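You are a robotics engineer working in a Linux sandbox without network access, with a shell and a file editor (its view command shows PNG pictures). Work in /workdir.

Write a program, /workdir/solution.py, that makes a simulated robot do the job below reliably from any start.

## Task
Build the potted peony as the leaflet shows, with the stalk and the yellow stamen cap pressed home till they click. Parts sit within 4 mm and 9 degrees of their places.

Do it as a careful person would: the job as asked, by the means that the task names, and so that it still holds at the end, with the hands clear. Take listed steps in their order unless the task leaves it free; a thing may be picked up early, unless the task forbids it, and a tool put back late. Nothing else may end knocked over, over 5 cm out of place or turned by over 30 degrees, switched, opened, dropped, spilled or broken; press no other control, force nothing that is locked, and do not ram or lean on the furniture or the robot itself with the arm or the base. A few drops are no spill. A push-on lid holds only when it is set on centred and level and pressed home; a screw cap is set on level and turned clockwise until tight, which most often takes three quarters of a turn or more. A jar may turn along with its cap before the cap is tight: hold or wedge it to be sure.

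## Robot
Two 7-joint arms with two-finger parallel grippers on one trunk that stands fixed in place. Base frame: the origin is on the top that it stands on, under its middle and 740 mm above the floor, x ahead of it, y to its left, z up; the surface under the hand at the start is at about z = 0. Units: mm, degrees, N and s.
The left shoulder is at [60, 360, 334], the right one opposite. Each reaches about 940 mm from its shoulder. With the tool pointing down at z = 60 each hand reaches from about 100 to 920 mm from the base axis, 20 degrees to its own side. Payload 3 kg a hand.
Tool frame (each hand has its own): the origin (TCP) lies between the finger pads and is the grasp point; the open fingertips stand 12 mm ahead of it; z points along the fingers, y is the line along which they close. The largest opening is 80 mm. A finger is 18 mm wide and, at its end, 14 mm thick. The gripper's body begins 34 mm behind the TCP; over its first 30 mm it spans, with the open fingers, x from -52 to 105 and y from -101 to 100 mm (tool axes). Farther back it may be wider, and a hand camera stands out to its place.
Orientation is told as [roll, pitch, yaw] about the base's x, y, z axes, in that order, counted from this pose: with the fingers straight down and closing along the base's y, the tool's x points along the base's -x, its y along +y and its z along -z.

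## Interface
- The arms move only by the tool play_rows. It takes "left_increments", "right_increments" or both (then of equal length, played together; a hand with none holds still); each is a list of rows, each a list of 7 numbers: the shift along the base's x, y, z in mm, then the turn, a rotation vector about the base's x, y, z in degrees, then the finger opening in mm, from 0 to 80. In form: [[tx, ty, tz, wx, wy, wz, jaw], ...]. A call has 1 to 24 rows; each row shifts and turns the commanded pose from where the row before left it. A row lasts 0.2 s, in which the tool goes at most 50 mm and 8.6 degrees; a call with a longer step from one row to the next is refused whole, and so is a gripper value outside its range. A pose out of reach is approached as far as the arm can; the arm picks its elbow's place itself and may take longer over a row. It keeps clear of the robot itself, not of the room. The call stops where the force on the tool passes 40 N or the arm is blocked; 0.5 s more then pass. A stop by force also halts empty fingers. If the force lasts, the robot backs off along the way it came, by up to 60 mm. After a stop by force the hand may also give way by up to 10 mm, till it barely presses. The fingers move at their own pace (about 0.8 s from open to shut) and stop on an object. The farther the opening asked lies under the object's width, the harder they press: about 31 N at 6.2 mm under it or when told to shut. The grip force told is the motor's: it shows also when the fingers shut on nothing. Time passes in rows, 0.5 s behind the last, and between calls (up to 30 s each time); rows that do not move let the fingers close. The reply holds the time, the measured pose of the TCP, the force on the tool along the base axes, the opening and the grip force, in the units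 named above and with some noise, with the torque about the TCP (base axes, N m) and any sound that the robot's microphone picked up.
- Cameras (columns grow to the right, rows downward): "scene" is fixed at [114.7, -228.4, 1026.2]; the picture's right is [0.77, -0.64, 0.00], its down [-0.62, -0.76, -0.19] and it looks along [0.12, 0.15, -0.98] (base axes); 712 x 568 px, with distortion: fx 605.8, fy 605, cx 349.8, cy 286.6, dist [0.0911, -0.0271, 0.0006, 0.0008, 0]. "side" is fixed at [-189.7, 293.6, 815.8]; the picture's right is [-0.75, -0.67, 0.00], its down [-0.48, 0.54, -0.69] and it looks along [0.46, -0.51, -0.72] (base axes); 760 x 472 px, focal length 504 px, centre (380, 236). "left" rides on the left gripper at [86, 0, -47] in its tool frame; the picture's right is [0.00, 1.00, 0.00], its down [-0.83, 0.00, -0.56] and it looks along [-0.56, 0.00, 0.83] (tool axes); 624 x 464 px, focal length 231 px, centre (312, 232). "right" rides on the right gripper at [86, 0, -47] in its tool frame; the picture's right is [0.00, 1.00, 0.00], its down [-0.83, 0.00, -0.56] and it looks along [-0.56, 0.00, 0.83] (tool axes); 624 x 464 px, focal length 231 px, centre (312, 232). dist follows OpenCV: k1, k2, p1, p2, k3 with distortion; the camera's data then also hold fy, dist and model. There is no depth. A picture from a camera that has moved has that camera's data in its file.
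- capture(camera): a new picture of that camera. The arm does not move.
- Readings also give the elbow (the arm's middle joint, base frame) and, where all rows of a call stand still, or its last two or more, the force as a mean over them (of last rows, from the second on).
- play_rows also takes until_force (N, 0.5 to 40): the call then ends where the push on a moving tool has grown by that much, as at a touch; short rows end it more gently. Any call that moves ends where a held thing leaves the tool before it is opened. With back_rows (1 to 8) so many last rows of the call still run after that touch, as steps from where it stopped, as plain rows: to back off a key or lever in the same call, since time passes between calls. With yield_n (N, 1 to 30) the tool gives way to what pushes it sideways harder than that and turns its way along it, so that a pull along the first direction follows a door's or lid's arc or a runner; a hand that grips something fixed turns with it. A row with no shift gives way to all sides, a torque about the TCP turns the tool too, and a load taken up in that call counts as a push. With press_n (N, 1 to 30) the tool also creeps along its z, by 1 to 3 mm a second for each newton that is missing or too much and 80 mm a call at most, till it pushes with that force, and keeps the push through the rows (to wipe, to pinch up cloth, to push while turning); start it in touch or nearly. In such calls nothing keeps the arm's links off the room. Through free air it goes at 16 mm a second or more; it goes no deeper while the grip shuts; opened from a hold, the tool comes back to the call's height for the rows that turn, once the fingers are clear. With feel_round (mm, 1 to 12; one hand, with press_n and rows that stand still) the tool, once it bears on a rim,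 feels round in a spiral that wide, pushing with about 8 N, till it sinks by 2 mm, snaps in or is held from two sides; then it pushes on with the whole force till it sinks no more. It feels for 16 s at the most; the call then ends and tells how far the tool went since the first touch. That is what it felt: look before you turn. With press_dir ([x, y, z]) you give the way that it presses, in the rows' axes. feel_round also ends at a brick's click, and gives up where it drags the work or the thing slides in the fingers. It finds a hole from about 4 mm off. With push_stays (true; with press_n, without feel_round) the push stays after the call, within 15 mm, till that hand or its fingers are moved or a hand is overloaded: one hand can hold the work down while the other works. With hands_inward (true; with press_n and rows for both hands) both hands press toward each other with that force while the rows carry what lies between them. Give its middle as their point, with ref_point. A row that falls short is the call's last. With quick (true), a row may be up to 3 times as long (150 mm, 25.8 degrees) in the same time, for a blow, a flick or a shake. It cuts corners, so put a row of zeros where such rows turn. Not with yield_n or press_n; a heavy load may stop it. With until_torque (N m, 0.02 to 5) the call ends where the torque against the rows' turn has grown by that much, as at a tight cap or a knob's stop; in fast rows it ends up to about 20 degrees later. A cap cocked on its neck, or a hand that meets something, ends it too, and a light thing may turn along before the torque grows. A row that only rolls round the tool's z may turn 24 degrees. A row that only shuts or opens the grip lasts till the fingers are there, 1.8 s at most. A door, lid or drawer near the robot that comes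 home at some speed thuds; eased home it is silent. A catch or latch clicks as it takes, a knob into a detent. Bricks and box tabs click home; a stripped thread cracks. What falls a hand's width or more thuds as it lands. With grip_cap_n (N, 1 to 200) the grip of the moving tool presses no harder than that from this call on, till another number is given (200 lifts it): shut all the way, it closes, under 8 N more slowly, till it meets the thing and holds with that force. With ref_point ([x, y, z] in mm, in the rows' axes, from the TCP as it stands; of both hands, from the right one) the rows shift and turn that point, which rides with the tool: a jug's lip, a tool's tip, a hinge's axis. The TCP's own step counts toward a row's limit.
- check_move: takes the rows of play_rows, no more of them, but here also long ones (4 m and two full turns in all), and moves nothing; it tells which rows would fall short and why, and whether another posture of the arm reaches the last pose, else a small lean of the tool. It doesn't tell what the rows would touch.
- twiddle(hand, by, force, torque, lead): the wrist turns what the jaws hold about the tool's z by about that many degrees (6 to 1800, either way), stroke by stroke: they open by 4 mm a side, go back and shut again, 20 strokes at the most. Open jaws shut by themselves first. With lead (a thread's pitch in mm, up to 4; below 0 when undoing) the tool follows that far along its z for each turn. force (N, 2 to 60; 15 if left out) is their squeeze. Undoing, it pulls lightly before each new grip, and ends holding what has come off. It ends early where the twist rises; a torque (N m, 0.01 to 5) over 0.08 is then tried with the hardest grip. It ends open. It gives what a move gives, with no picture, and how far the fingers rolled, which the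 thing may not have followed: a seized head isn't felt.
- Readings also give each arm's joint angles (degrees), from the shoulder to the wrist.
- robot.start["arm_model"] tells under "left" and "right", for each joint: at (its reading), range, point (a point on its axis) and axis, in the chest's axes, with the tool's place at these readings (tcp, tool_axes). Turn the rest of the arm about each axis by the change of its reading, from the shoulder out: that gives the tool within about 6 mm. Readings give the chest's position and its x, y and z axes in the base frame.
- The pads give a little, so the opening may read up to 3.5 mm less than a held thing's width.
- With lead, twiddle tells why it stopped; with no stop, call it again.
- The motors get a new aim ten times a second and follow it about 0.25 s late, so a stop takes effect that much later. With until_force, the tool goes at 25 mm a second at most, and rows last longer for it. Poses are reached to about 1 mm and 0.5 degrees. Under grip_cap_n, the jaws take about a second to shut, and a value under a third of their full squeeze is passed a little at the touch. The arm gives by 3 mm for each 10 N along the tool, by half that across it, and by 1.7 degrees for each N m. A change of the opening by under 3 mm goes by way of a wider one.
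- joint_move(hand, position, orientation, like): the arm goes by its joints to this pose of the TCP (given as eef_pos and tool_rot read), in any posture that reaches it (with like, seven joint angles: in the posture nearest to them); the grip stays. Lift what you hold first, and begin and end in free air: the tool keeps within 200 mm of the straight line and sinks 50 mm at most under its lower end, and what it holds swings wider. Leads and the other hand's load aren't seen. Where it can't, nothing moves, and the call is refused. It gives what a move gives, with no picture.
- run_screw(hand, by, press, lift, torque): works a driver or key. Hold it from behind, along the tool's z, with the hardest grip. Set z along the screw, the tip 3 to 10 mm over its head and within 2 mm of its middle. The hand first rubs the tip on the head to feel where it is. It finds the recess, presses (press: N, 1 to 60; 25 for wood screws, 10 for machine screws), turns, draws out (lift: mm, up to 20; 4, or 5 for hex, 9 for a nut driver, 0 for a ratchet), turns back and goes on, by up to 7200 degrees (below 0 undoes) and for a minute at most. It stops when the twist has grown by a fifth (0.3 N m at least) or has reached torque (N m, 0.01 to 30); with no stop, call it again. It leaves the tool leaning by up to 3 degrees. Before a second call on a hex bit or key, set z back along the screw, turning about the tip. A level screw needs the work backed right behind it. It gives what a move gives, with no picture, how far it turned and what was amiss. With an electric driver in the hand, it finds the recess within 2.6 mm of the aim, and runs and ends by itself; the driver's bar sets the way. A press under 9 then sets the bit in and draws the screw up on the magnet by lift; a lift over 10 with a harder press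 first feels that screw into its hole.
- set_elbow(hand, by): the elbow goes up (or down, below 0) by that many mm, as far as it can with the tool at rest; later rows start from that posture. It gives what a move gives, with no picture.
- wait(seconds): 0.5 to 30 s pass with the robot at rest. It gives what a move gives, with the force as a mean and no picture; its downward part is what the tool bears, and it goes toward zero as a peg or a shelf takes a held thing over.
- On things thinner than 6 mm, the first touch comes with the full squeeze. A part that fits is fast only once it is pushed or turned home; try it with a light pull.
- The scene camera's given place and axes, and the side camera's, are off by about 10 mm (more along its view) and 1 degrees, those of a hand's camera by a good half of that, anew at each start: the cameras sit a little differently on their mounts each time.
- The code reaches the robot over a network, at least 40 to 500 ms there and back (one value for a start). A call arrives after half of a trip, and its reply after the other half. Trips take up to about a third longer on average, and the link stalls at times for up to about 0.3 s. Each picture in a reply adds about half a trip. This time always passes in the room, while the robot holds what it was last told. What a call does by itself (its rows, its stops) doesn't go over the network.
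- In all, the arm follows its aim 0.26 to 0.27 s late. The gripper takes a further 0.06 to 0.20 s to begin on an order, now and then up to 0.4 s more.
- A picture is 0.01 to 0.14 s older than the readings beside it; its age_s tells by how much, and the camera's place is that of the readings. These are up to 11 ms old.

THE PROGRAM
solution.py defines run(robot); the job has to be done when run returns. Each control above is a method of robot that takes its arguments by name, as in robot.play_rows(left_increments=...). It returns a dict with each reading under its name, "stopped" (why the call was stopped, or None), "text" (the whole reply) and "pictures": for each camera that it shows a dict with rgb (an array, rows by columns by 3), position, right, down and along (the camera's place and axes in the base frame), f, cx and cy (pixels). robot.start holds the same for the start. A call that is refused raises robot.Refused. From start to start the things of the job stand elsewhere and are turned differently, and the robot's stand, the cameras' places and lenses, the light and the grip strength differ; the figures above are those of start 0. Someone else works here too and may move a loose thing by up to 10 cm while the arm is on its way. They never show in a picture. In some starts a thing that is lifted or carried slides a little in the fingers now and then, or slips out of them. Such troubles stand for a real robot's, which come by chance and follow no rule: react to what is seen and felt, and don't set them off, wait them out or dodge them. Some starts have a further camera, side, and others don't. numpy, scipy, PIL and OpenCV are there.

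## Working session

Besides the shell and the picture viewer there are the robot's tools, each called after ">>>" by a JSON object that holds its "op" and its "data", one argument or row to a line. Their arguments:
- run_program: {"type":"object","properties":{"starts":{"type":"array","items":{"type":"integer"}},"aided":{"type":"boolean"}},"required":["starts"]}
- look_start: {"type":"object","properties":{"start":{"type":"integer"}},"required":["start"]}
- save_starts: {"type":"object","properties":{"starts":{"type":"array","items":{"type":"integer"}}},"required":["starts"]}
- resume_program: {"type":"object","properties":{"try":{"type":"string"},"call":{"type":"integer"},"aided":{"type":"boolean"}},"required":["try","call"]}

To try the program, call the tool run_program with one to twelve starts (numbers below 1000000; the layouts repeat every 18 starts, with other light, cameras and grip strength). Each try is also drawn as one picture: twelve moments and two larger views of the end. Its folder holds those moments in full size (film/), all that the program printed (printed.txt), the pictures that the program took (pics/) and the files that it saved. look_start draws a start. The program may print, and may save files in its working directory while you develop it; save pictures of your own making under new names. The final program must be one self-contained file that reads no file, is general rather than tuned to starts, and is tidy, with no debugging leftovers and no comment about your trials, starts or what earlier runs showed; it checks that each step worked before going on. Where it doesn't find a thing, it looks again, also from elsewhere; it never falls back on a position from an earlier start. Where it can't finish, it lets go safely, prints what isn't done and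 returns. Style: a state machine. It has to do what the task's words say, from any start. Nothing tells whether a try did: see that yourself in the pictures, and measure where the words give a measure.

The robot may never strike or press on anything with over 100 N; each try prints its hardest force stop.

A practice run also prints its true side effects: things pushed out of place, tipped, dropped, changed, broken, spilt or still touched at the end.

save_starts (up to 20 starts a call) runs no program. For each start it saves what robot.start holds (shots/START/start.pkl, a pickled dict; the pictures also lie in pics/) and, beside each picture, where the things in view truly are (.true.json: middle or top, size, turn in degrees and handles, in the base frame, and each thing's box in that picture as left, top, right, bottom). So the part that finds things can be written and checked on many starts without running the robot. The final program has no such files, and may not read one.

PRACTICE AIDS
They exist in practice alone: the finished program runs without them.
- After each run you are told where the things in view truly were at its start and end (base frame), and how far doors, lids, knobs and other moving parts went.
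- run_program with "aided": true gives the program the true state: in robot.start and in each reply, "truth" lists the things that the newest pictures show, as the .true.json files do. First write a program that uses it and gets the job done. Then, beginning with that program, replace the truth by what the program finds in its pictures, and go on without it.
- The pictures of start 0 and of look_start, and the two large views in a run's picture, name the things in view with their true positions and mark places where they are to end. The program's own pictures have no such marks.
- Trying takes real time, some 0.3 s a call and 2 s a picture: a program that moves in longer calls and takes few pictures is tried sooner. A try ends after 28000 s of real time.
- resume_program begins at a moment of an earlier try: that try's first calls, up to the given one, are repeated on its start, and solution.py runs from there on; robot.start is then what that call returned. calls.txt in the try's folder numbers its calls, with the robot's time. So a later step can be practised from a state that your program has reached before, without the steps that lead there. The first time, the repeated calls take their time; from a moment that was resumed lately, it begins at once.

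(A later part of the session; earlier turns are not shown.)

>>> {"op": "run_program", "data": {
  "starts": [17,1,2,7,12,4],
  "aided": true
}}

```text
start 17: the program ran to its end; ended at 510 s after 320 calls; force stops 0; side effects: none; picture: runs/012_start17/film.png
truly, at the start (base frame, mm): weighted pot middle [345.0, 0.0, 41.0], turned -90.0 degrees; large leaf spray middle [431.0, 180.0, 18.0], turned -90.0 degrees; stem sleeve middle [261.0, 289.0, 13.0], turned 170.0 degrees; small leaf spray middle [462.0, 43.0, 18.0], turned -19.0 degrees; stem sleeve middle [386.0, -241.0, 21.0], turned 6.0 degrees; calyx middle [248.0, 78.0, 15.0], turned -113.0 degrees; large petal ring middle [435.0, -140.0, 24.0], turned -90.0 degrees; medium petal ring middle [298.0, -185.0, 24.0], turned -170.0 degrees; small petal ring middle [155.0, 8.0, 14.0], turned -29.0 degrees; flower stalk middle [482.0, -251.0, 113.0], turned -90.0 degrees; stamen cap middle [440.0, -233.0, 18.0], turned -87.0 degrees; leaflet middle [625.0, 0.0, 133.0], turned -90.0 degrees; teal t-shirt middle [493.0, -472.0, 26.0]; shirt basket middle [495.0, -480.0, 30.0], turned -90.0 degrees; folded teal t-shirt middle [450.0, 415.0, 31.0], turned -89.0 degrees; peony board middle [365.0, 0.0, 18.0], turned -90.0 degrees
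truly, at the end (base frame, mm): weighted pot middle [345.0, 0.0, 41.0], turned -90.0 degrees; large leaf spray middle [346.0, -15.0, 110.0], turned -89.0 degrees; stem sleeve middle [261.0, 289.0, 13.0], turned 170.0 degrees; small leaf spray middle [462.0, 43.0, 18.0], turned -19.0 degrees; stem sleeve middle [345.0, 0.0, 129.0], turned -58.0 degrees; calyx middle [248.0, 78.0, 15.0], turned -113.0 degrees; large petal ring middle [435.0, -140.0, 24.0], turned -90.0 degrees; medium petal ring middle [298.0, -185.0, 24.0], turned -170.0 degrees; small petal ring middle [155.0, 8.0, 14.0], turned -29.0 degrees; flower stalk middle [345.0, 0.0, 149.0], turned -45.0 degrees; stamen cap middle [440.0, -233.0, 18.0], turned -87.0 degrees; teal t-shirt middle [493.0, -472.0, 26.0]; folded teal t-shirt middle [450.0, 415.0, 31.0], turned -89.0 degrees; shirt basket middle [495.0, -480.0, 30.0], turned -90.0 degrees; folded teal t-shirt middle [460.0, 419.0, 10.0], turned -91.0 degrees
] check ['lower sleeve'] right cpu 102
[413.0 c258]   fit [56, 57] [0.69 0.65] [106. 106.] [78.] [344.1   0.9 116. ] z[ 0.006 -0.007  1.   ]
[413.0 c258]   seat [-2.97  5.83 -1.33] 3.12 -0.07
lower sleeve: it is not seen in its place
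[413.0 c258] recover ['lower sleeve'] right cpu 104
[413.0 c258] check ['lower sleeve'] right cpu 104
[424.5 c266]   fit [58, 59] [0.65 0.71] [106. 106.] [80.] [344.7   0.3 115.6] z[-0.014  0.021  1.   ]
[424.5 c266]   seat [-2.36  5.19 -1.75] 1.32 -0.13
lower sleeve: it is not seen in its place
[424.5 c266] recover ['lower sleeve'] right cpu 107
[424.5 c266] survey ['lower sleeve'] right cpu 107
[435.8 c274] joints off left [  5.75  -2.21  -1.07 122.48  16.    88.84  25.  ] [ 10.15   0.11 -10.13  -0.08  -0.2    0.06   0.1 ]
[451.0 c288] joints off right [  5.11  -2.21  -0.42 122.48  16.03  88.84  25.  ] [ 11.19   0.01 -10.98   0.02  -0.23  -0.14   0.5 ]
[456.6 c293]   spot pale 52.50 0.69 [ 436. -140.]
[456.6 c293]   spot green 52 0.91 [452.  46.]
[456.6 c293]   spot pink 42.75 0.82 [ 298. -186.]
[456.6 c293]   spot pink 27.75 0.82 [160.   8.]
[456.6 c293]   spot green 26.60 0.89 [250.  80.]
[456.6 c293]   spot yellow 8 0.94 [ 440. -234.]
[456.6 c293]   spot green 7 0.91 [262. 288.]
[456.6 c293]   spot green 7 0.28 None
[456.6 c293] check ['lower sleeve'] right cpu 118
[465.6 c294] joints off right [ 13.37  -5.16   2.3  122.02  -7.43  78.08   5.25] [ 6.73  0.06 -6.4  -0.22 -0.47  0.32  0.65]
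[481.7 c303]   fit [68, 69] [0.79 0.65] [105. 106.] [89.] [345.1   0.2 116. ] z[-0.012 -0.003  1.   ]
[481.7 c303]   seat [-1.99  5.12 -1.37] 2.66 -0.13
lower sleeve: it is not seen in its place
[481.7 c303] recover ['lower sleeve'] right cpu 121
[481.7 c303] check ['lower sleeve'] right cpu 121
[492.7 c311]   fit [70, 71] [0.69 0.61] [106. 106.] [74.] [345.1   0.2 115.5] z[-0.043  0.027  0.999]
[492.7 c311]   seat [-1.99  5.17 -1.87] 1.85 -0.09
lower sleeve: it is not seen in its place
[492.7 c311] recover ['lower sleeve'] right cpu 123
[492.7 c311] check ['lower sleeve'] right cpu 123
[501.1 c318]   fit [72, 73] [0.62 0.57] [106. 106.] [63.] [344.4   0.6 115.7] z[0.008 0.004 1.   ]
[501.1 c318]   seat [-2.67  5.46 -1.57] 2.60 -0.07
lower sleeve: it is not seen in its place
[501.1 c318] recover ['lower sleeve'] right cpu 125
[501.1 c318] finish ['lower sleeve'] right cpu 125
Not done: lower sleeve, small leaf spray, upper sleeve, calyx, large petal ring, medium petal ring, small petal ring, stamen cap
[510.3 c320] cpu 124.91 pictures 73

start 1: the program ran to its end; ended at 326 s after 233 calls; force stops 0; side effects: none; picture: runs/012_start1/film.png
truly, at the start (base frame, mm): weighted pot middle [254.0, 36.0, 41.0], turned -171.0 degrees; large leaf spray middle [381.0, 230.0, 18.0], turned -90.0 degrees; stem sleeve middle [218.0, -42.0, 21.0], turned 80.0 degrees; small leaf spray middle [165.0, 265.0, 18.0], turned -173.0 degrees; stem sleeve middle [272.0, 313.0, 21.0], turned 41.0 degrees; calyx middle [158.0, 148.0, 9.0], turned 170.0 degrees; large petal ring middle [385.0, -90.0, 24.0], turned -90.0 degrees; medium petal ring middle [210.0, -182.0, 24.0], turned -162.0 degrees; small petal ring middle [96.0, 10.0, 14.0], turned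 5.0 degrees; flower stalk middle [429.0, -199.0, 113.0], turned -90.0 degrees; stamen cap middle [338.0, 51.0, 18.0], turned 17.0 degrees; leaflet middle [575.0, 50.0, 133.0], turned -90.0 degrees; folded teal t-shirt middle [400.0, 465.0, 31.0], turned -89.0 degrees; folded teal t-shirt middle [410.0, 469.0, 10.0], turned -91.0 degrees; peony board middle [315.0, 50.0, 18.0], turned -90.0 degrees; teal t-shirt middle [443.0, -422.0, 26.0]
truly, at the end (base frame, mm): weighted pot middle [254.0, 36.0, 41.0], turned -171.0 degrees; large leaf spray middle [252.0, 21.0, 110.0], turned -101.0 degrees; stem sleeve middle [218.0, -42.0, 21.0], turned 80.0 degrees; small leaf spray middle [165.0, 265.0, 18.0], turned -173.0 degrees; stem sleeve middle [272.0, 313.0, 21.0], turned 41.0 degrees; calyx middle [158.0, 148.0, 9.0], turned 170.0 degrees; large petal ring middle [385.0, -90.0, 24.0], turned -90.0 degrees; medium petal ring middle [210.0, -182.0, 24.0], turned -162.0 degrees; small petal ring middle [96.0, 10.0, 14.0], turned 5.0 degrees; flower stalk middle [254.0, 36.0, 149.0], turned -45.0 degrees; stamen cap middle [338.0, 51.0, 18.0], turned 17.0 degrees; teal t-shirt middle [443.0, -422.0, 26.0]; shirt basket middle [445.0, -430.0, 30.0], turned -90.0 degrees; folded teal t-shirt middle [400.0, 465.0, 31.0], turned -89.0 degrees; folded teal t-shirt middle [410.0, 469.0, 10.0], turned -91.0 degrees
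ower sleeve'] left cpu 81
[306.1 c202] carry ['lower sleeve'] left cpu 81
[306.1 c203] refused it found no way there; nothing moved
[306.1 c204] refused it found no way there; nothing moved
[306.1 c205] refused it found no way there; nothing moved
[306.1 c206] refused it found no way there; nothing moved
[306.1 c207] refused it found no way there; nothing moved
lower sleeve: no free way for the arm
[306.1 c207] recover ['lower sleeve'] left cpu 82
[306.1 c207] carry ['lower sleeve'] left cpu 82
[306.1 c208] refused it found no way there; nothing moved
[306.1 c209] refused it found no way there; nothing moved
[306.1 c210] refused it found no way there; nothing moved
[306.1 c211] refused it found no way there; nothing moved
[306.1 c212] refused it found no way there; nothing moved
lower sleeve: no free way for the arm
[306.1 c212] recover ['lower sleeve'] left cpu 83
[306.1 c212] carry ['lower sleeve'] left cpu 83
[306.1 c213] refused it found no way there; nothing moved
[306.1 c214] refused it found no way there; nothing moved
[306.1 c215] refused it found no way there; nothing moved
[306.1 c216] refused it found no way there; nothing moved
[306.1 c217] refused it found no way there; nothing moved
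lower sleeve: no free way for the arm
[306.1 c217] recover ['lower sleeve'] left cpu 84
[306.1 c217] carry ['lower sleeve'] left cpu 84
[306.1 c218] refused it found no way there; nothing moved
[306.1 c219] refused it found no way there; nothing moved
[306.1 c220] refused it found no way there; nothing moved
[306.1 c221] refused it found no way there; nothing moved
[306.1 c222] refused it found no way there; nothing moved
lower sleeve: no free way for the arm
[306.1 c222] recover ['lower sleeve'] left cpu 85
[306.1 c222] carry ['lower sleeve'] left cpu 85
[306.1 c223] refused it found no way there; nothing moved
[306.1 c224] refused it found no way there; nothing moved
[306.1 c225] refused it found no way there; nothing moved
[306.1 c226] refused it found no way there; nothing moved
[306.1 c227] refused it found no way there; nothing moved
lower sleeve: no free way for the arm
[306.1 c227] recover ['lower sleeve'] left cpu 85
[306.1 c227] finish ['lower sleeve'] left cpu 85
[313.6 c228] joints off left [  31.01   11.91    5.62  157.01  145.33  -23.82 -200.  ] [-5.81  0.09  6.28  0.39 -2.63 -0.58  3.  ]
Not done: lower sleeve, small leaf spray, upper sleeve, calyx, large petal ring, medium petal ring, small petal ring, stamen cap
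[326.2 c233] cpu 84.28 pictures 37

start 2: the program ran to its end; ended at 581 s after 344 calls; force stops 0; side effects: none; picture: runs/012_start2/film.png
truly, at the start (base frame, mm): weighted pot middle [345.0, 0.0, 41.0], turned -90.0 degrees; large leaf spray middle [431.0, 180.0, 18.0], turned -90.0 degrees; stem sleeve middle [333.0, -109.0, 21.0], turned 6.0 degrees; small leaf spray middle [287.0, 134.0, 18.0], turned 159.0 degrees; stem sleeve middle [135.0, 129.0, 13.0], turned 2.0 degrees; calyx middle [459.0, 57.0, 15.0], turned 58.0 degrees; large petal ring middle [435.0, -140.0, 24.0], turned -90.0 degrees; medium petal ring middle [204.0, -270.0, 18.0], turned -49.0 degrees; small petal ring middle [152.0, -104.0, 14.0], turned 88.0 degrees; flower stalk middle [482.0, -251.0, 113.0], turned -90.0 degrees; stamen cap middle [195.0, 137.0, 10.0], turned -98.0 degrees; teal t-shirt middle [493.0, -472.0, 26.0]; shirt basket middle [495.0, -480.0, 30.0], turned -90.0 degrees; leaflet middle [625.0, 0.0, 133.0], turned -90.0 degrees; folded teal t-shirt middle [450.0, 415.0, 31.0], turned -89.0 degrees; folded teal t-shirt middle [460.0, 420.0, 10.0], turned -91.0 degrees
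truly, at the end (base frame, mm): weighted pot middle [345.0, 0.0, 41.0], turned -90.0 degrees; large leaf spray middle [347.0, -15.0, 110.0], turned -85.0 degrees; stem sleeve middle [345.0, 0.0, 129.0], turned 21.0 degrees; small leaf spray middle [336.0, -7.0, 151.0], turned -146.0 degrees; stem sleeve middle [135.0, 130.0, 13.0], turned 0.0 degrees; calyx middle [459.0, 57.0, 15.0], turned 58.0 degrees; large petal ring middle [435.0, -140.0, 24.0], turned -90.0 degrees; medium petal ring middle [204.0, -270.0, 18.0], turned -49.0 degrees; small petal ring middle [152.0, -104.0, 14.0], turned 88.0 degrees; flower stalk middle [345.0, 0.0, 149.0], turned -45.0 degrees; stamen cap middle [195.0, 137.0, 10.0], turned -98.0 degrees; folded teal t-shirt middle [450.0, 415.0, 31.0], turned -89.0 degrees; folded teal t-shirt middle [460.0, 420.0, 10.0], turned -91.0 degrees; teal t-shirt middle [493.0, -472.0, 26.0]; shirt basket middle [495.0, -480.0, 30.0], turned -90.0 degrees
d no way there; nothing moved
[552.3 c311] refused it found no way there; nothing moved
upper sleeve: no free way for the arm
[552.3 c311] recover ['upper sleeve'] left cpu 182
[552.3 c311] carry ['upper sleeve'] left cpu 182
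[552.3 c312] refused it found no way there; nothing moved
[552.3 c313] refused it found no way there; nothing moved
[552.3 c314] refused it found no way there; nothing moved
[552.3 c315] refused it found no way there; nothing moved
[552.3 c316] refused it found no way there; nothing moved
upper sleeve: no free way for the arm
[552.3 c316] recover ['upper sleeve'] left cpu 183
[552.3 c316] carry ['upper sleeve'] left cpu 183
[552.3 c317] refused it found no way there; nothing moved
[552.3 c318] refused it found no way there; nothing moved
[552.3 c319] refused it found no way there; nothing moved
[552.3 c320] refused it found no way there; nothing moved
[552.3 c321] refused it found no way there; nothing moved
upper sleeve: no free way for the arm
[552.3 c321] recover ['upper sleeve'] left cpu 184
[552.3 c321] carry ['upper sleeve'] left cpu 184
[552.3 c322] refused it found no way there; nothing moved
[552.3 c323] refused it found no way there; nothing moved
[552.3 c324] refused it found no way there; nothing moved
[563.4 c326] refused it found no way there; nothing moved
[563.4 c327] refused it found no way there; nothing moved
upper sleeve: no free way for the arm
[563.4 c327] recover ['upper sleeve'] left cpu 185
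[563.4 c327] carry ['upper sleeve'] left cpu 185
[563.4 c328] refused it found no way there; nothing moved
[563.4 c329] refused it found no way there; nothing moved
[563.4 c330] refused it found no way there; nothing moved
[563.4 c331] refused it found no way there; nothing moved
[563.4 c332] refused it found no way there; nothing moved
upper sleeve: no free way for the arm
[563.4 c332] recover ['upper sleeve'] left cpu 185
[563.4 c332] carry ['upper sleeve'] left cpu 185
[563.4 c333] refused it found no way there; nothing moved
[563.4 c334] refused it found no way there; nothing moved
[563.4 c335] refused it found no way there; nothing moved
[563.4 c336] refused it found no way there; nothing moved
[563.4 c337] refused it found no way there; nothing moved
upper sleeve: no free way for the arm
[563.4 c337] recover ['upper sleeve'] left cpu 186
[563.4 c337] finish ['upper sleeve'] left cpu 186
Not done: upper sleeve, calyx, large petal ring, medium petal ring, small petal ring, stamen cap
[581.0 c344] cpu 185.41 pictures 56

start 7: the program ran to its end; ended at 304 s after 189 calls; force stops 0; side effects: none; picture: runs/012_start7/film.png
truly, at the start (base frame, mm): weighted pot middle [213.0, -67.0, 40.0], turned -167.0 degrees; large leaf spray middle [431.0, 180.0, 18.0], turned -90.0 degrees; stem sleeve middle [287.0, 100.0, 21.0], turned 21.0 degrees; small leaf spray middle [258.0, 280.0, 12.0], turned -94.0 degrees; stem sleeve middle [191.0, 110.0, 13.0], turned 54.0 degrees; calyx middle [434.0, 2.0, 15.0], turned 94.0 degrees; large petal ring middle [435.0, -140.0, 24.0], turned -90.0 degrees; medium petal ring middle [272.0, -276.0, 24.0], turned -34.0 degrees; small petal ring middle [149.0, 180.0, 14.0], turned 148.0 degrees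; flower stalk middle [481.0, -251.0, 113.0], turned -90.0 degrees; stamen cap middle [306.0, -146.0, 18.0], turned 43.0 degrees; leaflet middle [625.0, 0.0, 133.0], turned -90.0 degrees; teal t-shirt middle [493.0, -472.0, 26.0]; shirt basket middle [495.0, -480.0, 30.0], turned -90.0 degrees; folded teal t-shirt middle [450.0, 415.0, 31.0], turned -89.0 degrees
truly, at the end (base frame, mm): weighted pot middle [158.0, -67.0, 40.0], turned -122.0 degrees; large leaf spray middle [431.0, 180.0, 18.0], turned -90.0 degrees; stem sleeve middle [287.0, 100.0, 21.0], turned 21.0 degrees; small leaf spray middle [258.0, 280.0, 12.0], turned -94.0 degrees; stem sleeve middle [191.0, 110.0, 13.0], turned 54.0 degrees; calyx middle [434.0, 2.0, 15.0], turned 94.0 degrees; large petal ring middle [435.0, -140.0, 24.0], turned -90.0 degrees; medium petal ring middle [272.0, -276.0, 24.0], turned -34.0 degrees; small petal ring middle [149.0, 180.0, 14.0], turned 148.0 degrees; flower stalk middle [42.0, -163.0, 6.0], turned -104.0 degrees; stamen cap middle [306.0, -146.0, 18.0], turned 43.0 degrees; folded teal t-shirt middle [450.0, 415.0, 31.0], turned -89.0 degrees; folded teal t-shirt middle [460.0, 419.0, 10.0], turned -91.0 degrees; teal t-shirt middle [493.0, -472.0, 26.0]; shirt basket middle [495.0, -480.0, 30.0], turned -90.0 degrees
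1  39.7] z[ 0.072 -0.175  0.982]
stalk: it is not seen in its place
[202.7 c120] recover ['stalk'] right cpu 39
[202.7 c120] check ['stalk'] right cpu 39
[209.9 c126]   fit [30, 31] [0.07 0.22] [66. 66.] [-48.] [207.8 -39.4  37.8] z[-0.151 -0.159  0.976]
stalk: it is not seen in its place
[209.9 c126] recover ['stalk'] right cpu 40
[209.9 c126] survey ['stalk'] right cpu 40
[244.4 c152]   spot green 71.50 0.91 [432. 196.]
[244.4 c152]   spot pale 52.50 0.83 [ 436. -142.]
[244.4 c152]   spot green 52 0.85 [258. 290.]
[244.4 c152]   spot pink 42.75 0.89 [ 272. -278.]
[244.4 c152]   spot pink 27.75 0.87 [152. 176.]
[244.4 c152]   spot green 26.60 0.92 [434.   0.]
[244.4 c152]   spot yellow 8 0.97 [ 306. -146.]
[244.4 c152]   spot green 7 0.88 [288. 100.]
[244.4 c152]   spot green 7 0.84 [192. 110.]
[244.4 c152] find ['stalk'] right cpu 48
[257.2 c158]   fit [40, 41] [0.31 0.09] [66. 66.] [-25.] [ 502.7 -234.7   13.3] z[-0.108 -0.045  0.993]
stalk: it is not where it was seen
[257.2 c158] recover ['stalk'] right cpu 49
[257.2 c158] find ['stalk'] right cpu 49
[264.7 c162] joints off right [ 11.31   2.76   5.11 121.81 -10.49  74.04  55.  ] [ 7.79  0.14 -7.81 -0.11  0.49  0.16 -0.5 ]
[265.6 c164]   fit [42, 43] [0.48 0.22] [66. 66.] [27.] [ 510.3 -186.1    7.9] z[-0.098 -0.24   0.966]
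stalk: it is not where it was seen
[265.6 c164] recover ['stalk'] right cpu 50
[265.6 c164] find ['stalk'] right cpu 50
[275.7 c170]   fit [44, 45] [0.44 0.21] [66. 66.] [13.] [ 542.8 -214.6    7.7] z[-0.247 -0.12   0.961]
stalk: it is not where it was seen
[275.7 c170] recover ['stalk'] right cpu 51
[275.7 c170] find ['stalk'] right cpu 51
[284.6 c176]   fit [46, 47] [0.28 0.01] [66. 66.] [-36.] [ 462.  -282.6    3.4] z[0.085 0.189 0.978]
stalk: it is not where it was seen
[284.6 c176] recover ['stalk'] right cpu 52
[284.6 c176] find ['stalk'] right cpu 52
[292.4 c182]   fit [48, 49] [0.4  0.04] [66. 66.] [-10.] [ 518.5 -204.5   16.5] z[-0.123 -0.149  0.981]
stalk: it is not where it was seen
[292.4 c182] recover ['stalk'] right cpu 54
[292.4 c182] find ['stalk'] right cpu 54
[300.8 c188]   fit [50, 51] [0.18 0.  ] [66. 66.] [-65.] [ 465.5 -291.5   20. ] z[0.075 0.209 0.975]
stalk: it is not where it was seen
[300.8 c188] recover ['stalk'] right cpu 55
[300.8 c188] finish ['stalk'] right cpu 55
Not done: stalk, large leaf spray, lower sleeve, small leaf spray, upper sleeve, calyx, large petal ring, medium petal ring, small petal ring, stamen cap
[304.3 c189] cpu 53.97 pictures 51

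start 12: the program ran to its end; ended at 524 s after 342 calls; force stops 0; side effects: none; picture: runs/012_start12/film.png
truly, at the start (base frame, mm): weighted pot middle [265.0, -97.0, 41.0], turned -169.0 degrees; large leaf spray middle [431.0, 80.0, 18.0], turned -90.0 degrees; stem sleeve middle [182.0, 55.0, 13.0], turned -170.0 degrees; small leaf spray middle [168.0, 172.0, 10.0], turned 58.0 degrees; stem sleeve middle [418.0, -90.0, 21.0], turned -113.0 degrees; calyx middle [293.0, 136.0, 15.0], turned -31.0 degrees; large petal ring middle [377.0, -251.0, 24.0], turned -76.0 degrees; medium petal ring middle [186.0, -341.0, 16.0], turned 88.0 degrees; small petal ring middle [208.0, -233.0, 16.0], turned 113.0 degrees; flower stalk middle [482.0, -351.0, 113.0], turned -90.0 degrees; stamen cap middle [434.0, -368.0, 18.0], turned -132.0 degrees; leaflet middle [626.0, -91.0, 133.0], turned -90.0 degrees; peony board middle [365.0, -100.0, 18.0], turned -90.0 degrees; teal t-shirt middle [493.0, -572.0, 26.0]; shirt basket middle [495.0, -580.0, 30.0], turned -90.0 degrees
truly, at the end (base frame, mm): weighted pot middle [265.0, -97.0, 41.0], turned -169.0 degrees; large leaf spray middle [265.0, -111.0, 110.0], turned -94.0 degrees; stem sleeve middle [182.0, 55.0, 13.0], turned -170.0 degrees; small leaf spray middle [168.0, 172.0, 10.0], turned 58.0 degrees; stem sleeve middle [265.0, -97.0, 129.0], turned -168.0 degrees; calyx middle [293.0, 136.0, 15.0], turned -31.0 degrees; large petal ring middle [377.0, -251.0, 24.0], turned -76.0 degrees; medium petal ring middle [186.0, -341.0, 16.0], turned 88.0 degrees; small petal ring middle [208.0, -233.0, 16.0], turned 113.0 degrees; flower stalk middle [265.0, -97.0, 149.0],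 turned -45.0 degrees; stamen cap middle [434.0, -368.0, 18.0], turned -132.0 degrees; folded teal t-shirt middle [450.0, 315.0, 31.0], turned -89.0 degrees; folded teal t-shirt middle [460.0, 319.0, 10.0], turned -91.0 degrees
 in its place
[386.8 c265] recover ['lower sleeve'] right cpu 96
[386.8 c265] survey ['lower sleeve'] right cpu 96
[413.0 c286] joints off right [-35.54  -2.06  28.83 121.53  11.13  91.72  15.  ] [ 6.64  0.36 -6.63 -0.23 -0.33  0.08  0.3 ]
[418.2 c291]   spot pale 52.50 0.81 [ 378. -252.]
[418.2 c291]   spot green 52 0.90 [164. 160.]
[418.2 c291]   spot pink 42.75 0.91 [ 188. -338.]
[418.2 c291]   spot pink 27.75 0.60 [ 206. -232.]
[418.2 c291]   spot green 26.60 0.88 [290. 136.]
[418.2 c291]   spot yellow 8 0.96 [ 434. -368.]
[418.2 c291]   spot green 7 0.84 [182.  54.]
[418.2 c291]   spot green 7 0.61 [224. -42.]
[418.2 c291] find ['lower sleeve'] right cpu 106
[432.0 c297]   fit [68, 69] [0.33 0.24] [105. 104.] [ -2.  -3.  -3. -23.] [250.3 -57.8  15.9] z[-0.724  0.017  0.689]
[432.0 c297]   spot green 7 0.28 None
lower sleeve: it is not where it was seen
[432.0 c297] recover ['lower sleeve'] right cpu 112
[432.0 c297] find ['lower sleeve'] right cpu 112
[432.0 c297] survey ['lower sleeve'] right cpu 112
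[468.8 c325]   spot pale 52.50 0.81 [ 378. -252.]
[468.8 c325]   spot green 52 0.89 [164. 160.]
[468.8 c325]   spot pink 42.75 0.90 [ 188. -340.]
[468.8 c325]   spot pink 27.75 0.58 [ 208. -232.]
[468.8 c325]   spot green 26.60 0.91 [290. 138.]
[468.8 c325]   spot yellow 8 0.96 [ 434. -368.]
[468.8 c325]   spot green 7 0.85 [182.  56.]
[468.8 c325]   spot green 7 0.72 [220. -62.]
[468.8 c325] find ['lower sleeve'] right cpu 123
[495.8 c330] joints off right [  39.27  -30.15   32.25  155.71 -158.     -8.16   96.77] [-0.27 -0.35 -1.35  0.79  5.    0.26 -6.37]
[498.1 c333]   fit [78, 79] [0.32 0.51] [ 66. 106.] [ 24.   4.  -9. -19.] [244.2 -58.2   8. ] z[-0.995  0.013 -0.094]
[498.1 c333]   spot green 7 0.75 [ 362. -112.]
lower sleeve: it is not where it was seen
[498.1 c333] recover ['lower sleeve'] right cpu 140
[498.1 c333] find ['lower sleeve'] right cpu 140
[506.2 c334] joints off right [  32.66  -56.26    1.72  165.95 -113.52  -27.     69.61] [ 4.94  0.56 -1.92 -1.75 -7.08  3.3   7.49]
[517.0 c341]   fit [80, 81] [0.22 0.2 ] [66. 67.] [-12. -14. -30. -26.] [ 339.3 -107.8    6. ] z[ 1.    -0.01  -0.013]
[517.0 c341]   spot green 7 0.36 [262.   4.]
lower sleeve: it is not where it was seen
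[517.0 c341] recover ['lower sleeve'] right cpu 146
[517.0 c341] finish ['lower sleeve'] right cpu 146
Not done: lower sleeve, small leaf spray, upper sleeve, calyx, large petal ring, medium petal ring, small petal ring, stamen cap
[524.1 c342] cpu 145.35 pictures 81

start 4: the program ran to its end; ended at 359 s after 246 calls; force stops 0; side effects: none; picture: runs/012_start4/film.png
truly, at the start (base frame, mm): weighted pot middle [314.0, 43.0, 41.0], turned -54.0 degrees; large leaf spray middle [381.0, 230.0, 18.0], turned -90.0 degrees; stem sleeve middle [109.0, -12.0, 13.0], turned -145.0 degrees; small leaf spray middle [60.0, 201.0, 10.0], turned -119.0 degrees; stem sleeve middle [261.0, 196.0, 21.0], turned -99.0 degrees; calyx middle [188.0, 138.0, 15.0], turned -24.0 degrees; large petal ring middle [345.0, -155.0, 24.0], turned -174.0 degrees; medium petal ring middle [207.0, -163.0, 24.0], turned -35.0 degrees; small petal ring middle [176.0, 21.0, 22.0], turned 127.0 degrees; flower stalk middle [432.0, -201.0, 113.0], turned -90.0 degrees; stamen cap middle [346.0, -73.0, 18.0], turned -45.0 degrees; leaflet middle [575.0, 50.0, 133.0], turned -90.0 degrees; folded teal t-shirt middle [400.0, 465.0, 31.0], turned -89.0 degrees; folded teal t-shirt middle [410.0, 470.0, 10.0], turned -91.0 degrees; teal t-shirt middle [443.0, -422.0, 26.0]; shirt basket middle [445.0, -430.0, 30.0], turned -90.0 degrees
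truly, at the end (base frame, mm): weighted pot middle [314.0, 43.0, 41.0], turned -54.0 degrees; large leaf spray middle [312.0, 28.0, 110.0], turned -100.0 degrees; stem sleeve middle [109.0, -12.0, 13.0], turned -145.0 degrees; small leaf spray middle [60.0, 201.0, 10.0], turned -119.0 degrees; stem sleeve middle [261.0, 197.0, 21.0], turned -102.0 degrees; calyx middle [188.0, 138.0, 15.0], turned -24.0 degrees; large petal ring middle [345.0, -155.0, 24.0], turned -174.0 degrees; medium petal ring middle [207.0, -163.0, 24.0], turned -35.0 degrees; small petal ring middle [176.0, 21.0, 22.0], turned 127.0 degrees; flower stalk middle [314.0, 43.0, 149.0], turned -60.0 degrees; stamen cap middle [346.0, -73.0, 18.0], turned -45.0 degrees; folded teal t-shirt middle [400.0, 465.0, 31.0], turned -89.0 degrees; folded teal t-shirt middle [410.0, 470.0, 10.0], turned -91.0 degrees; teal t-shirt middle [443.0, -422.0, 26.0]; shirt basket middle [445.0, -430.0, 30.0], turned -90.0 degrees
34.9 c215] refused it found no way there; nothing moved
lower sleeve: no free way for the arm
[334.9 c215] recover ['lower sleeve'] left cpu 116
[334.9 c215] carry ['lower sleeve'] left cpu 116
[334.9 c216] refused it found no way there; nothing moved
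[334.9 c217] refused it found no way there; nothing moved
[334.9 c218] refused it found no way there; nothing moved
[334.9 c219] refused it found no way there; nothing moved
[334.9 c220] refused it found no way there; nothing moved
lower sleeve: no free way for the arm
[334.9 c220] recover ['lower sleeve'] left cpu 117
[334.9 c220] carry ['lower sleeve'] left cpu 117
[334.9 c221] refused it found no way there; nothing moved
[334.9 c222] refused it found no way there; nothing moved
[334.9 c223] refused it found no way there; nothing moved
[334.9 c224] refused it found no way there; nothing moved
[334.9 c225] refused it found no way there; nothing moved
lower sleeve: no free way for the arm
[334.9 c225] recover ['lower sleeve'] left cpu 118
[334.9 c225] carry ['lower sleeve'] left cpu 118
[334.9 c226] refused it found no way there; nothing moved
[334.9 c227] refused it found no way there; nothing moved
[334.9 c228] refused it found no way there; nothing moved
[334.9 c229] refused it found no way there; nothing moved
[334.9 c230] refused it found no way there; nothing moved
lower sleeve: no free way for the arm
[334.9 c230] recover ['lower sleeve'] left cpu 119
[334.9 c230] carry ['lower sleeve'] left cpu 119
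[334.9 c231] refused it found no way there; nothing moved
[334.9 c232] refused it found no way there; nothing moved
[334.9 c233] refused it found no way there; nothing moved
[334.9 c234] refused it found no way there; nothing moved
[334.9 c235] refused it found no way there; nothing moved
lower sleeve: no free way for the arm
[334.9 c235] recover ['lower sleeve'] left cpu 120
[334.9 c235] carry ['lower sleeve'] left cpu 120
[334.9 c236] refused it found no way there; nothing moved
[334.9 c237] refused it found no way there; nothing moved
[334.9 c238] refused it found no way there; nothing moved
[334.9 c239] refused it found no way there; nothing moved
[334.9 c240] refused it found no way there; nothing moved
lower sleeve: no free way for the arm
[334.9 c240] recover ['lower sleeve'] left cpu 121
[334.9 c240] finish ['lower sleeve'] left cpu 121
Not done: lower sleeve, small leaf spray, upper sleeve, calyx, large petal ring, medium petal ring, small petal ring, stamen cap
[358.5 c246] cpu 120.57 pictures 41
```

```bash
cd /workdir; ls; wc -l src/*; cat tmp/f1.txt | tail -50; cat tmp/f2.txt | tail -50
```

```text
build.py
dev
pics
runs
shots
solution.py
src
start0
tmp
  144 src/10_geometry.py
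  133 src/20_arm.py
  131 src/30_camera.py
  176 src/34_outline.py
  145 src/36_parts.py
  335 src/40_motion.py
  150 src/50_survey.py
  461 src/60_builder.py
   53 src/dev_collect.py
  107 src/dev_tail.py
 1835 total
== start 1 pot [254.  36.]
   low vis lower sleeve aim [0.51, 0.25]
calyx: the left hand has no grip for it
calyx: the right hand has no grip for it
calyx: the left hand has no grip for it
calyx: the right hand has no grip for it
calyx: the left hand has no grip for it
calyx: the right hand has no grip for it
calyx: the left hand has no grip for it
calyx: the right hand has no grip for it
calyx: the left hand has no grip for it
calyx: no free way for the arm
calyx: no free way for the arm
calyx: no free way for the arm
Not done: calyx, large petal ring, medium petal ring, small petal ring, stamen cap
   calls 383 cpu 145 noroute 12 depths [29, 35, 35, 35, 35] lean [0, 0, 15, 15, 0]
Traceback (most recent call last):
  File "/workdir/tmp/fake2.py", line 44, in <module>
    for s in sys.argv[2:]: go(int(s),sys.argv[1]=='v')
                           ~~^^^^^^^^^^^^^^^^^^^^^^^^^
  File "/workdir/tmp/fake2.py", line 14, in go
    f=make(P,s); tr=truth(s); st=[t for t in tr if t['name']=='peony board'][0]['centre']; mat=pose((st[0],st[1],0))
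                                 ~~~~~~~~~~~~~~~~~~~~~~~~~~~~~~~~~~~~~~~~~~~^^^
IndexError: list index out of range
Traceback (most recent call last):
  File "/workdir/tmp/fake2.py", line 44, in <module>
    for s in sys.argv[2:]: go(int(s),sys.argv[1]=='v')
                           ~~^^^^^^^^^^^^^^^^^^^^^^^^^
  File "/workdir/tmp/fake2.py", line 14, in go
    f=make(P,s); tr=truth(s); st=[t for t in tr if t['name']=='peony board'][0]['centre']; mat=pose((st[0],st[1],0))
                                 ~~~~~~~~~~~~~~~~~~~~~~~~~~~~~~~~~~~~~~~~~~~^^^
IndexError: list index out of range
```

```bash
cd /workdir; cat src/10_geometry.py src/20_arm.py
```

```text
"""Builds the potted peony of the leaflet.

Lengths are in mm and angles in degrees; a pose is a 4 x 4 matrix in the base frame. The pose of a part has its
origin in the middle of the part's foot and its z along the part's bore, upward in the finished plant.
"""
import itertools
from dataclasses import dataclass, replace
from functools import cached_property

import cv2
import numpy as np
from scipy.interpolate import CubicSpline
from scipy.optimize import least_squares
from scipy.sparse.csgraph import dijkstra
from scipy.spatial.distance import cdist
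from scipy.spatial.transform import Rotation

X, Y, Z = np.eye(3)
FAR = 3000
PLENTY = 45
HANDS = ("left", "right")
OTHER = {"left": "right", "right": "left"}
SIDE = {"left": 1, "right": -1}


class Setback(Exception):
    """A step did not work; the state machine decides how to go on."""


class Refusal(Setback):
    """The robot would not make a move, and stands where it stood."""


# ---------------------------------------------------------------------------------------------------- geometry

def unit(v):
    return np.asarray(v, float) / np.linalg.norm(v, axis=-1, keepdims=True)


def angle_between(a, b):
    return np.degrees(np.arccos(np.clip(np.sum(unit(a) * unit(b), -1), -1, 1)))


def heading(azimuth, elevation=0.0):
    a, e = np.broadcast_arrays(np.radians(azimuth), np.radians(elevation))
    return np.stack([np.cos(a) * np.cos(e), np.sin(a) * np.cos(e), np.sin(e)], -1)


def azimuth_of(v):
    return np.degrees(np.arctan2(v[1], v[0]))


def pose(place=(0, 0, 0), rotation=np.eye(3)):
    result = np.eye(4)
    result[:3, :3], result[:3, 3] = rotation, place
    return result


def turn(axis, degrees):
    """The rotation about an axis through the origin, for one angle or an array of them."""
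    k = np.cross(np.eye(3), unit(axis))
    a = np.radians(degrees)[..., None, None]
    result = np.zeros(np.shape(degrees) + (4, 4)) + np.eye(4)
    result[..., :3, :3] += np.sin(a) * k + (1 - np.cos(a)) * (k @ k)
    return result


def inverse(p):
    return pose(-p[:3, :3].T @ p[:3, 3], p[:3, :3].T)


def apply(p, points):
    return np.asarray(points, float) @ p[:3, :3].T + p[:3, 3]


def shifted(p, by):
    return pose(p[:3, 3] + by, p[:3, :3])


def with_axis(p, axis):
    """The pose turned the shortest way, about its origin, so that its z lies along the axis."""
    across = np.cross(p[:3, 2], unit(axis))
    if np.linalg.norm(across) < 1e-9:
        across = p[:3, 0]
    return pose(p[:3, 3], turn(across, angle_between(p[:3, 2], axis))[:3, :3] @ p[:3, :3])


def difference(a, b):
    """The shift and the rotation vector that lead from pose a to pose b."""
    return b[:3, 3] - a[:3, 3], Rotation.from_matrix(b[:3, :3] @ a[:3, :3].T).as_rotvec(degrees=True)


def between(a, b, share):
    shift, twist = difference(a, b)
    return pose(a[:3, 3] + share * shift, Rotation.from_rotvec(share * twist, degrees=True).as_matrix() @ a[:3, :3])


def circle(radius, z, count):
    return heading(np.arange(count) * 360 / count) * radius + z * Z


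def balls(start, end, count, radius):
    """A row of spheres, each given as x, y, z and radius."""
    return np.c_[np.linspace(start, end, count), np.full(count, float(radius))]


def moved_balls(p, spheres):
    return np.c_[apply(p, spheres[:, :3]), spheres[:, 3]]


@dataclass
class Solid:
    """A box with rounded upright edges; with no width and depth, a cylinder."""
    at: np.ndarray
    half: tuple
    radius: float = 0.0

    def distance(self, points):
        excess = np.abs(apply(inverse(self.at), points)) - self.half
        x, y, z = excess[..., 0], excess[..., 1], excess[..., 2]
        flat = np.hypot(np.maximum(x, 0), np.maximum(y, 0)) + np.minimum(np.maximum(x, y), 0) - self.radius
        return np.hypot(np.maximum(flat, 0), np.maximum(z, 0)) + np.minimum(np.maximum(flat, z), 0)


def clearances(solids, centres, radii):
    """The least room, up to PLENTY, between the solids and each row of spheres."""
    points, sizes = centres.reshape(-1, 3), np.broadcast_to(radii, centres.shape[:-1]).ravel()
    room = np.full(len(points), float(PLENTY))
    for solid, apart in zip(solids, cdist(np.reshape([s.at[:3, 3] for s in solids], (-1, 3)), points)):
        near = apart - sizes < np.linalg.norm(solid.half) + solid.radius + PLENTY
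        if near.any():
            room[near] = np.minimum(room[near], solid.distance(points[near]) - sizes[near])
    return room.reshape(centres.shape[:-1]).min(-1)


def box(at, low, high):
    low, high = np.array(low, float), np.array(high, float)
    return Solid(at @ pose((low + high) / 2), tuple((high - low) / 2))


def cylinder(at, radius, bottom, top):
    return Solid(at @ pose((0, 0, (bottom + top) / 2)), (0, 0, (top - bottom) / 2), radius)


# ---------------------------------------------------------------------------------------------------- the arm's shape

DOWN = np.diag([-1.0, 1.0, -1.0])
FINGERTIP = 12.5
LINKS = [(0, 333, 0), (0, 0, -90), (0, 316, 90), (82.5, 0, 90), (-82.5, 384, -90), (0, 0, 90), (88, 0, 90)]
FLANGE_TO_TOOL = pose((0, 0, 207)) @ turn(Z, 135.0)
JOINT_SIGNS = {"left": (-1, 1, -1, -1, -1, -1, -1), "right": (1, 1, 1, -1, 1, -1, 1)}
JOINT_ZEROS = np.array([0, 0, 0, 0, 0, 180, 45.0])
JOINT_LEVERS = np.array([11, 12, 8, 10, 4.5, 5, 2.2])
LINK_BALLS = [
    np.r_[balls((-12, 0, 10), (-75, 0, 10), 2, 100), balls((0, 0, 110), (0, 0, 110), 1, 70)],
    np.r_[balls((0, -75, 0), (0, -25, 0), 2, 66), balls((0, -10, -90), (0, 0, -160), 2, 66)],
    np.r_[balls((0, 0, 75), (0, 0, 25), 2, 66), balls((0, -90, 15), (0, -170, 0), 3, 66)],
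    np.r_[balls((0, 0, -100), (20, 10, -55), 2, 64), balls((82, 55, 0), (82, 15, 0), 2, 64)],
    np.r_[balls((0, 0, 55), (0, 0, 15), 2, 64), balls((-82, 100, 0), (-60, 55, 10), 2, 64)],
    np.r_[balls((0, 0, -225), (0, 25, -185), 2, 62), balls((0, 65, -145), (0, 85, -55), 4, 44),
          balls((0, 78, 0), (0, 35, 0), 2, 58)],
    np.r_[balls((0, 0, 5), (45, 5, 5), 2, 55), balls((88, 35, 0), (88, -15, 0), 3, 54)],
    np.r_[balls((0, 0, 78), (0, 0, 78), 1, 52), balls((-52, -52, 80), (52, 52, 80), 5, 32)],
]
LINK_MIRRORS = [(1, -1, 1, 1), (1, -1, 1, 1), (1, 1, -1, 1), (1, -1, 1, 1), (1, 1, -1, 1), (1, -1, 1, 1),
                (1, 1, -1, 1), (1, 1, 1, 1)]
PALM_BALLS = np.r_[
    balls((0, -70, -67), (0, 70, -67), 7, 33), balls((0, -72, -96), (0, 72, -96), 5, 35),
    balls((11, -89, -45), (11, 89, -45), 9, 12), balls((-11, -89, -45), (-11, 89, -45), 9, 12),
    balls((0, -88, -62), (0, -88, -110), 3, 19), balls((0, 88, -62), (0, 88, -110), 3, 19),
    balls((-41, -11, -54), (-41, -11, -76), 2, 14), balls((-41, 11, -54), (-41, 11, -76), 2, 14)]
CAMERA_BALLS = np.r_[balls((95, -8, -61), (95, 8, -61), 2, 23), balls((74, 0, -77), (44, 0, -94), 3, 12)]
FINGER_BALLS = np.r_[
    balls((-7, 2, FINGERTIP - 2), (7, 2, FINGERTIP - 2), 2, 2),
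    balls((-7, 12, FINGERTIP - 2), (7, 12, FINGERTIP - 2), 2, 2),
    balls((0, 7, 3), (0, 8, -6), 2, 8.5), balls((0, 14, -17), (0, 17, -28), 2, 11)]


def hand_balls(opening):
    finger = FINGER_BALLS + [0, opening / 2, 0, 0]
    return np.r_[PALM_BALLS, CAMERA_BALLS, finger, finger * [1, -1, 1, 1]]


def tool_pose(place, angles):
    return pose(place, Rotation.from_euler("xyz", angles, degrees=True).as_matrix() @ DOWN)


def tool_angles(p):
    r = p[:3, :3] @ DOWN
    pitch = np.arctan2(-r[2, 0], np.hypot(r[0, 0], r[1, 0]))
    yaw = np.arctan2(r[1, 0], r[0, 0])
    rest = turn(Z, -np.degrees(yaw))[:3, :3] @ r
    return np.degrees([np.arctan2(-rest[1, 2], rest[1, 1]), pitch, yaw])


class Kinematics:
    """One arm's joints: where its links are, and which postures reach a pose."""

    def __init__(self, hand, start):
        model = start["arm_model"][hand]
        self.signs = np.array(JOINT_SIGNS[hand])
        self.low, self.high = np.array(model["range"], float).T
        self.shoulder = np.add(model["point"][0], start["chest position"])
        self.foot = pose(self.shoulder - LINKS[0][1] * Z)
        self.link_balls = [b * (mirror if hand == "left" else 1) for b, mirror in zip(LINK_BALLS, LINK_MIRRORS)]
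        self.mounts = [turn(X, float(twist)) @ pose((length, 0, height)) for length, height, twist in LINKS]

    def frames(self, postures):
        """The poses of the foot, the seven links and the tool, for each posture."""
        angles = np.atleast_2d(postures) * self.signs + JOINT_ZEROS
        chain = [np.broadcast_to(self.foot, (len(angles), 4, 4))]
        for mount, angle in zip(self.mounts, angles.T):
            chain.append(chain[-1] @ mount @ turn(Z, angle))
        return np.stack(chain + [chain[-1] @ FLANGE_TO_TOOL], 1)

    def tool(self, posture):
        return self.frames(posture)[0, -1]

    def slack(self, postures):
        """How far the joint nearest to its limit is from it."""
        return np.minimum(postures - self.low, self.high - postures).min(-1)

    def solutions(self, tool, rolls=np.arange(-160, 161, 5.0)):
        """All postures that reach the tool pose, for the given angles of the last joint."""
        def rz(a):
            return turn(Z, np.degrees(a))[..., :3, :3]

        def rx(a):
            return turn(X, float(a))[:3, :3]

        offset, upper, fore, wrist = LINKS[3][0], LINKS[2][1], LINKS[4][1], LINKS[6][0]
        flange = tool @ inverse(FLANGE_TO_TOOL)
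        q7 = np.radians(rolls)
        r6 = flange[:3, :3] @ rz(-q7) @ rx(-90)
        reach = self.shoulder - flange[:3, 3] + wrist * r6[:, :, 0]
        a, b = np.hypot(offset, upper), np.hypot(offset, fore)
        bend = (a * a + b * b - (reach ** 2).sum(1)) / (2 * a * b)
        q4 = np.arccos(np.clip(bend, -1, 1)) - np.pi - np.arctan(offset / upper) - np.arctan(offset / fore)
        ux = offset - offset * np.cos(q4) - upper * np.sin(q4)
        uy = offset * np.sin(q4) - upper * np.cos(q4) - fore
        seen = np.einsum("nij,ni->nj", r6, reach)
        sine = seen[:, 2] / ux
        possible = (np.abs(bend) < 1) & (np.abs(sine) < 1)
        found = []
        for q5 in np.arcsin(np.clip(sine, -1, 1)), np.pi - np.arcsin(np.clip(sine, -1, 1)):
            q6 = np.arctan2(uy, ux * np.cos(q5)) - np.arctan2(seen[:, 1], seen[:, 0])
            r3 = r6 @ rz(-q6) @ rx(-90) @ rz(-q5) @ rx(90) @ rz(-q4) @ rx(-90)
            q1, q2 = np.arctan2(r3[:, 1, 2], r3[:, 0, 2]), np.arccos(np.clip(r3[:, 2, 2], -1, 1))
            q3 = np.arctan2(r3[:, 2, 1], -r3[:, 2, 0])
            for shoulder in (q1, q2, q3), (q1 + np.pi, -q2, q3 + np.pi):
                found.append(np.stack([*shoulder, q4, q5, q6, q7], 1)[possible])
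        middle = (self.low + self.high) / 2
        postures = ((np.degrees(np.concatenate(found)) - JOINT_ZEROS) * self.signs - middle + 180) % 360 - 180 + middle
        return postures[self.slack(postures) > 3]

    def follow(self, posture, tools):
        """The postures that the arm passes when the tool goes through the poses, or None where it cannot."""
        passed = []
        for tool in tools:
            roll = posture[6] * self.signs[6] + JOINT_ZEROS[6]
            options = self.solutions(tool, roll + np.arange(-14, 14.1, 1.0))
            steps = np.linalg.norm(options - posture, axis=1)
            if not len(options) or steps.min() > 22:
                return None
            posture = options[steps.argmin()]
            passed.append(posture)
        return np.array(passed)

    def body(self, postures, on_tool):
        """Centres and radii of the spheres of the arm and of what rides on its tool, and the link of each."""
        frames, groups = self.frames(postures), self.link_balls + [on_tool]
        centres = [g[:, :3] @ frames[:, k, :3, :3].transpose(0, 2, 1) + frames[:, k, None, :3, 3]
                   for k, g in enumerate(groups)]
        links = np.repeat(np.arange(len(groups)), [len(g) for g in groups])
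        return np.concatenate(centres, 1), np.concatenate(groups)[:, 3], links
```

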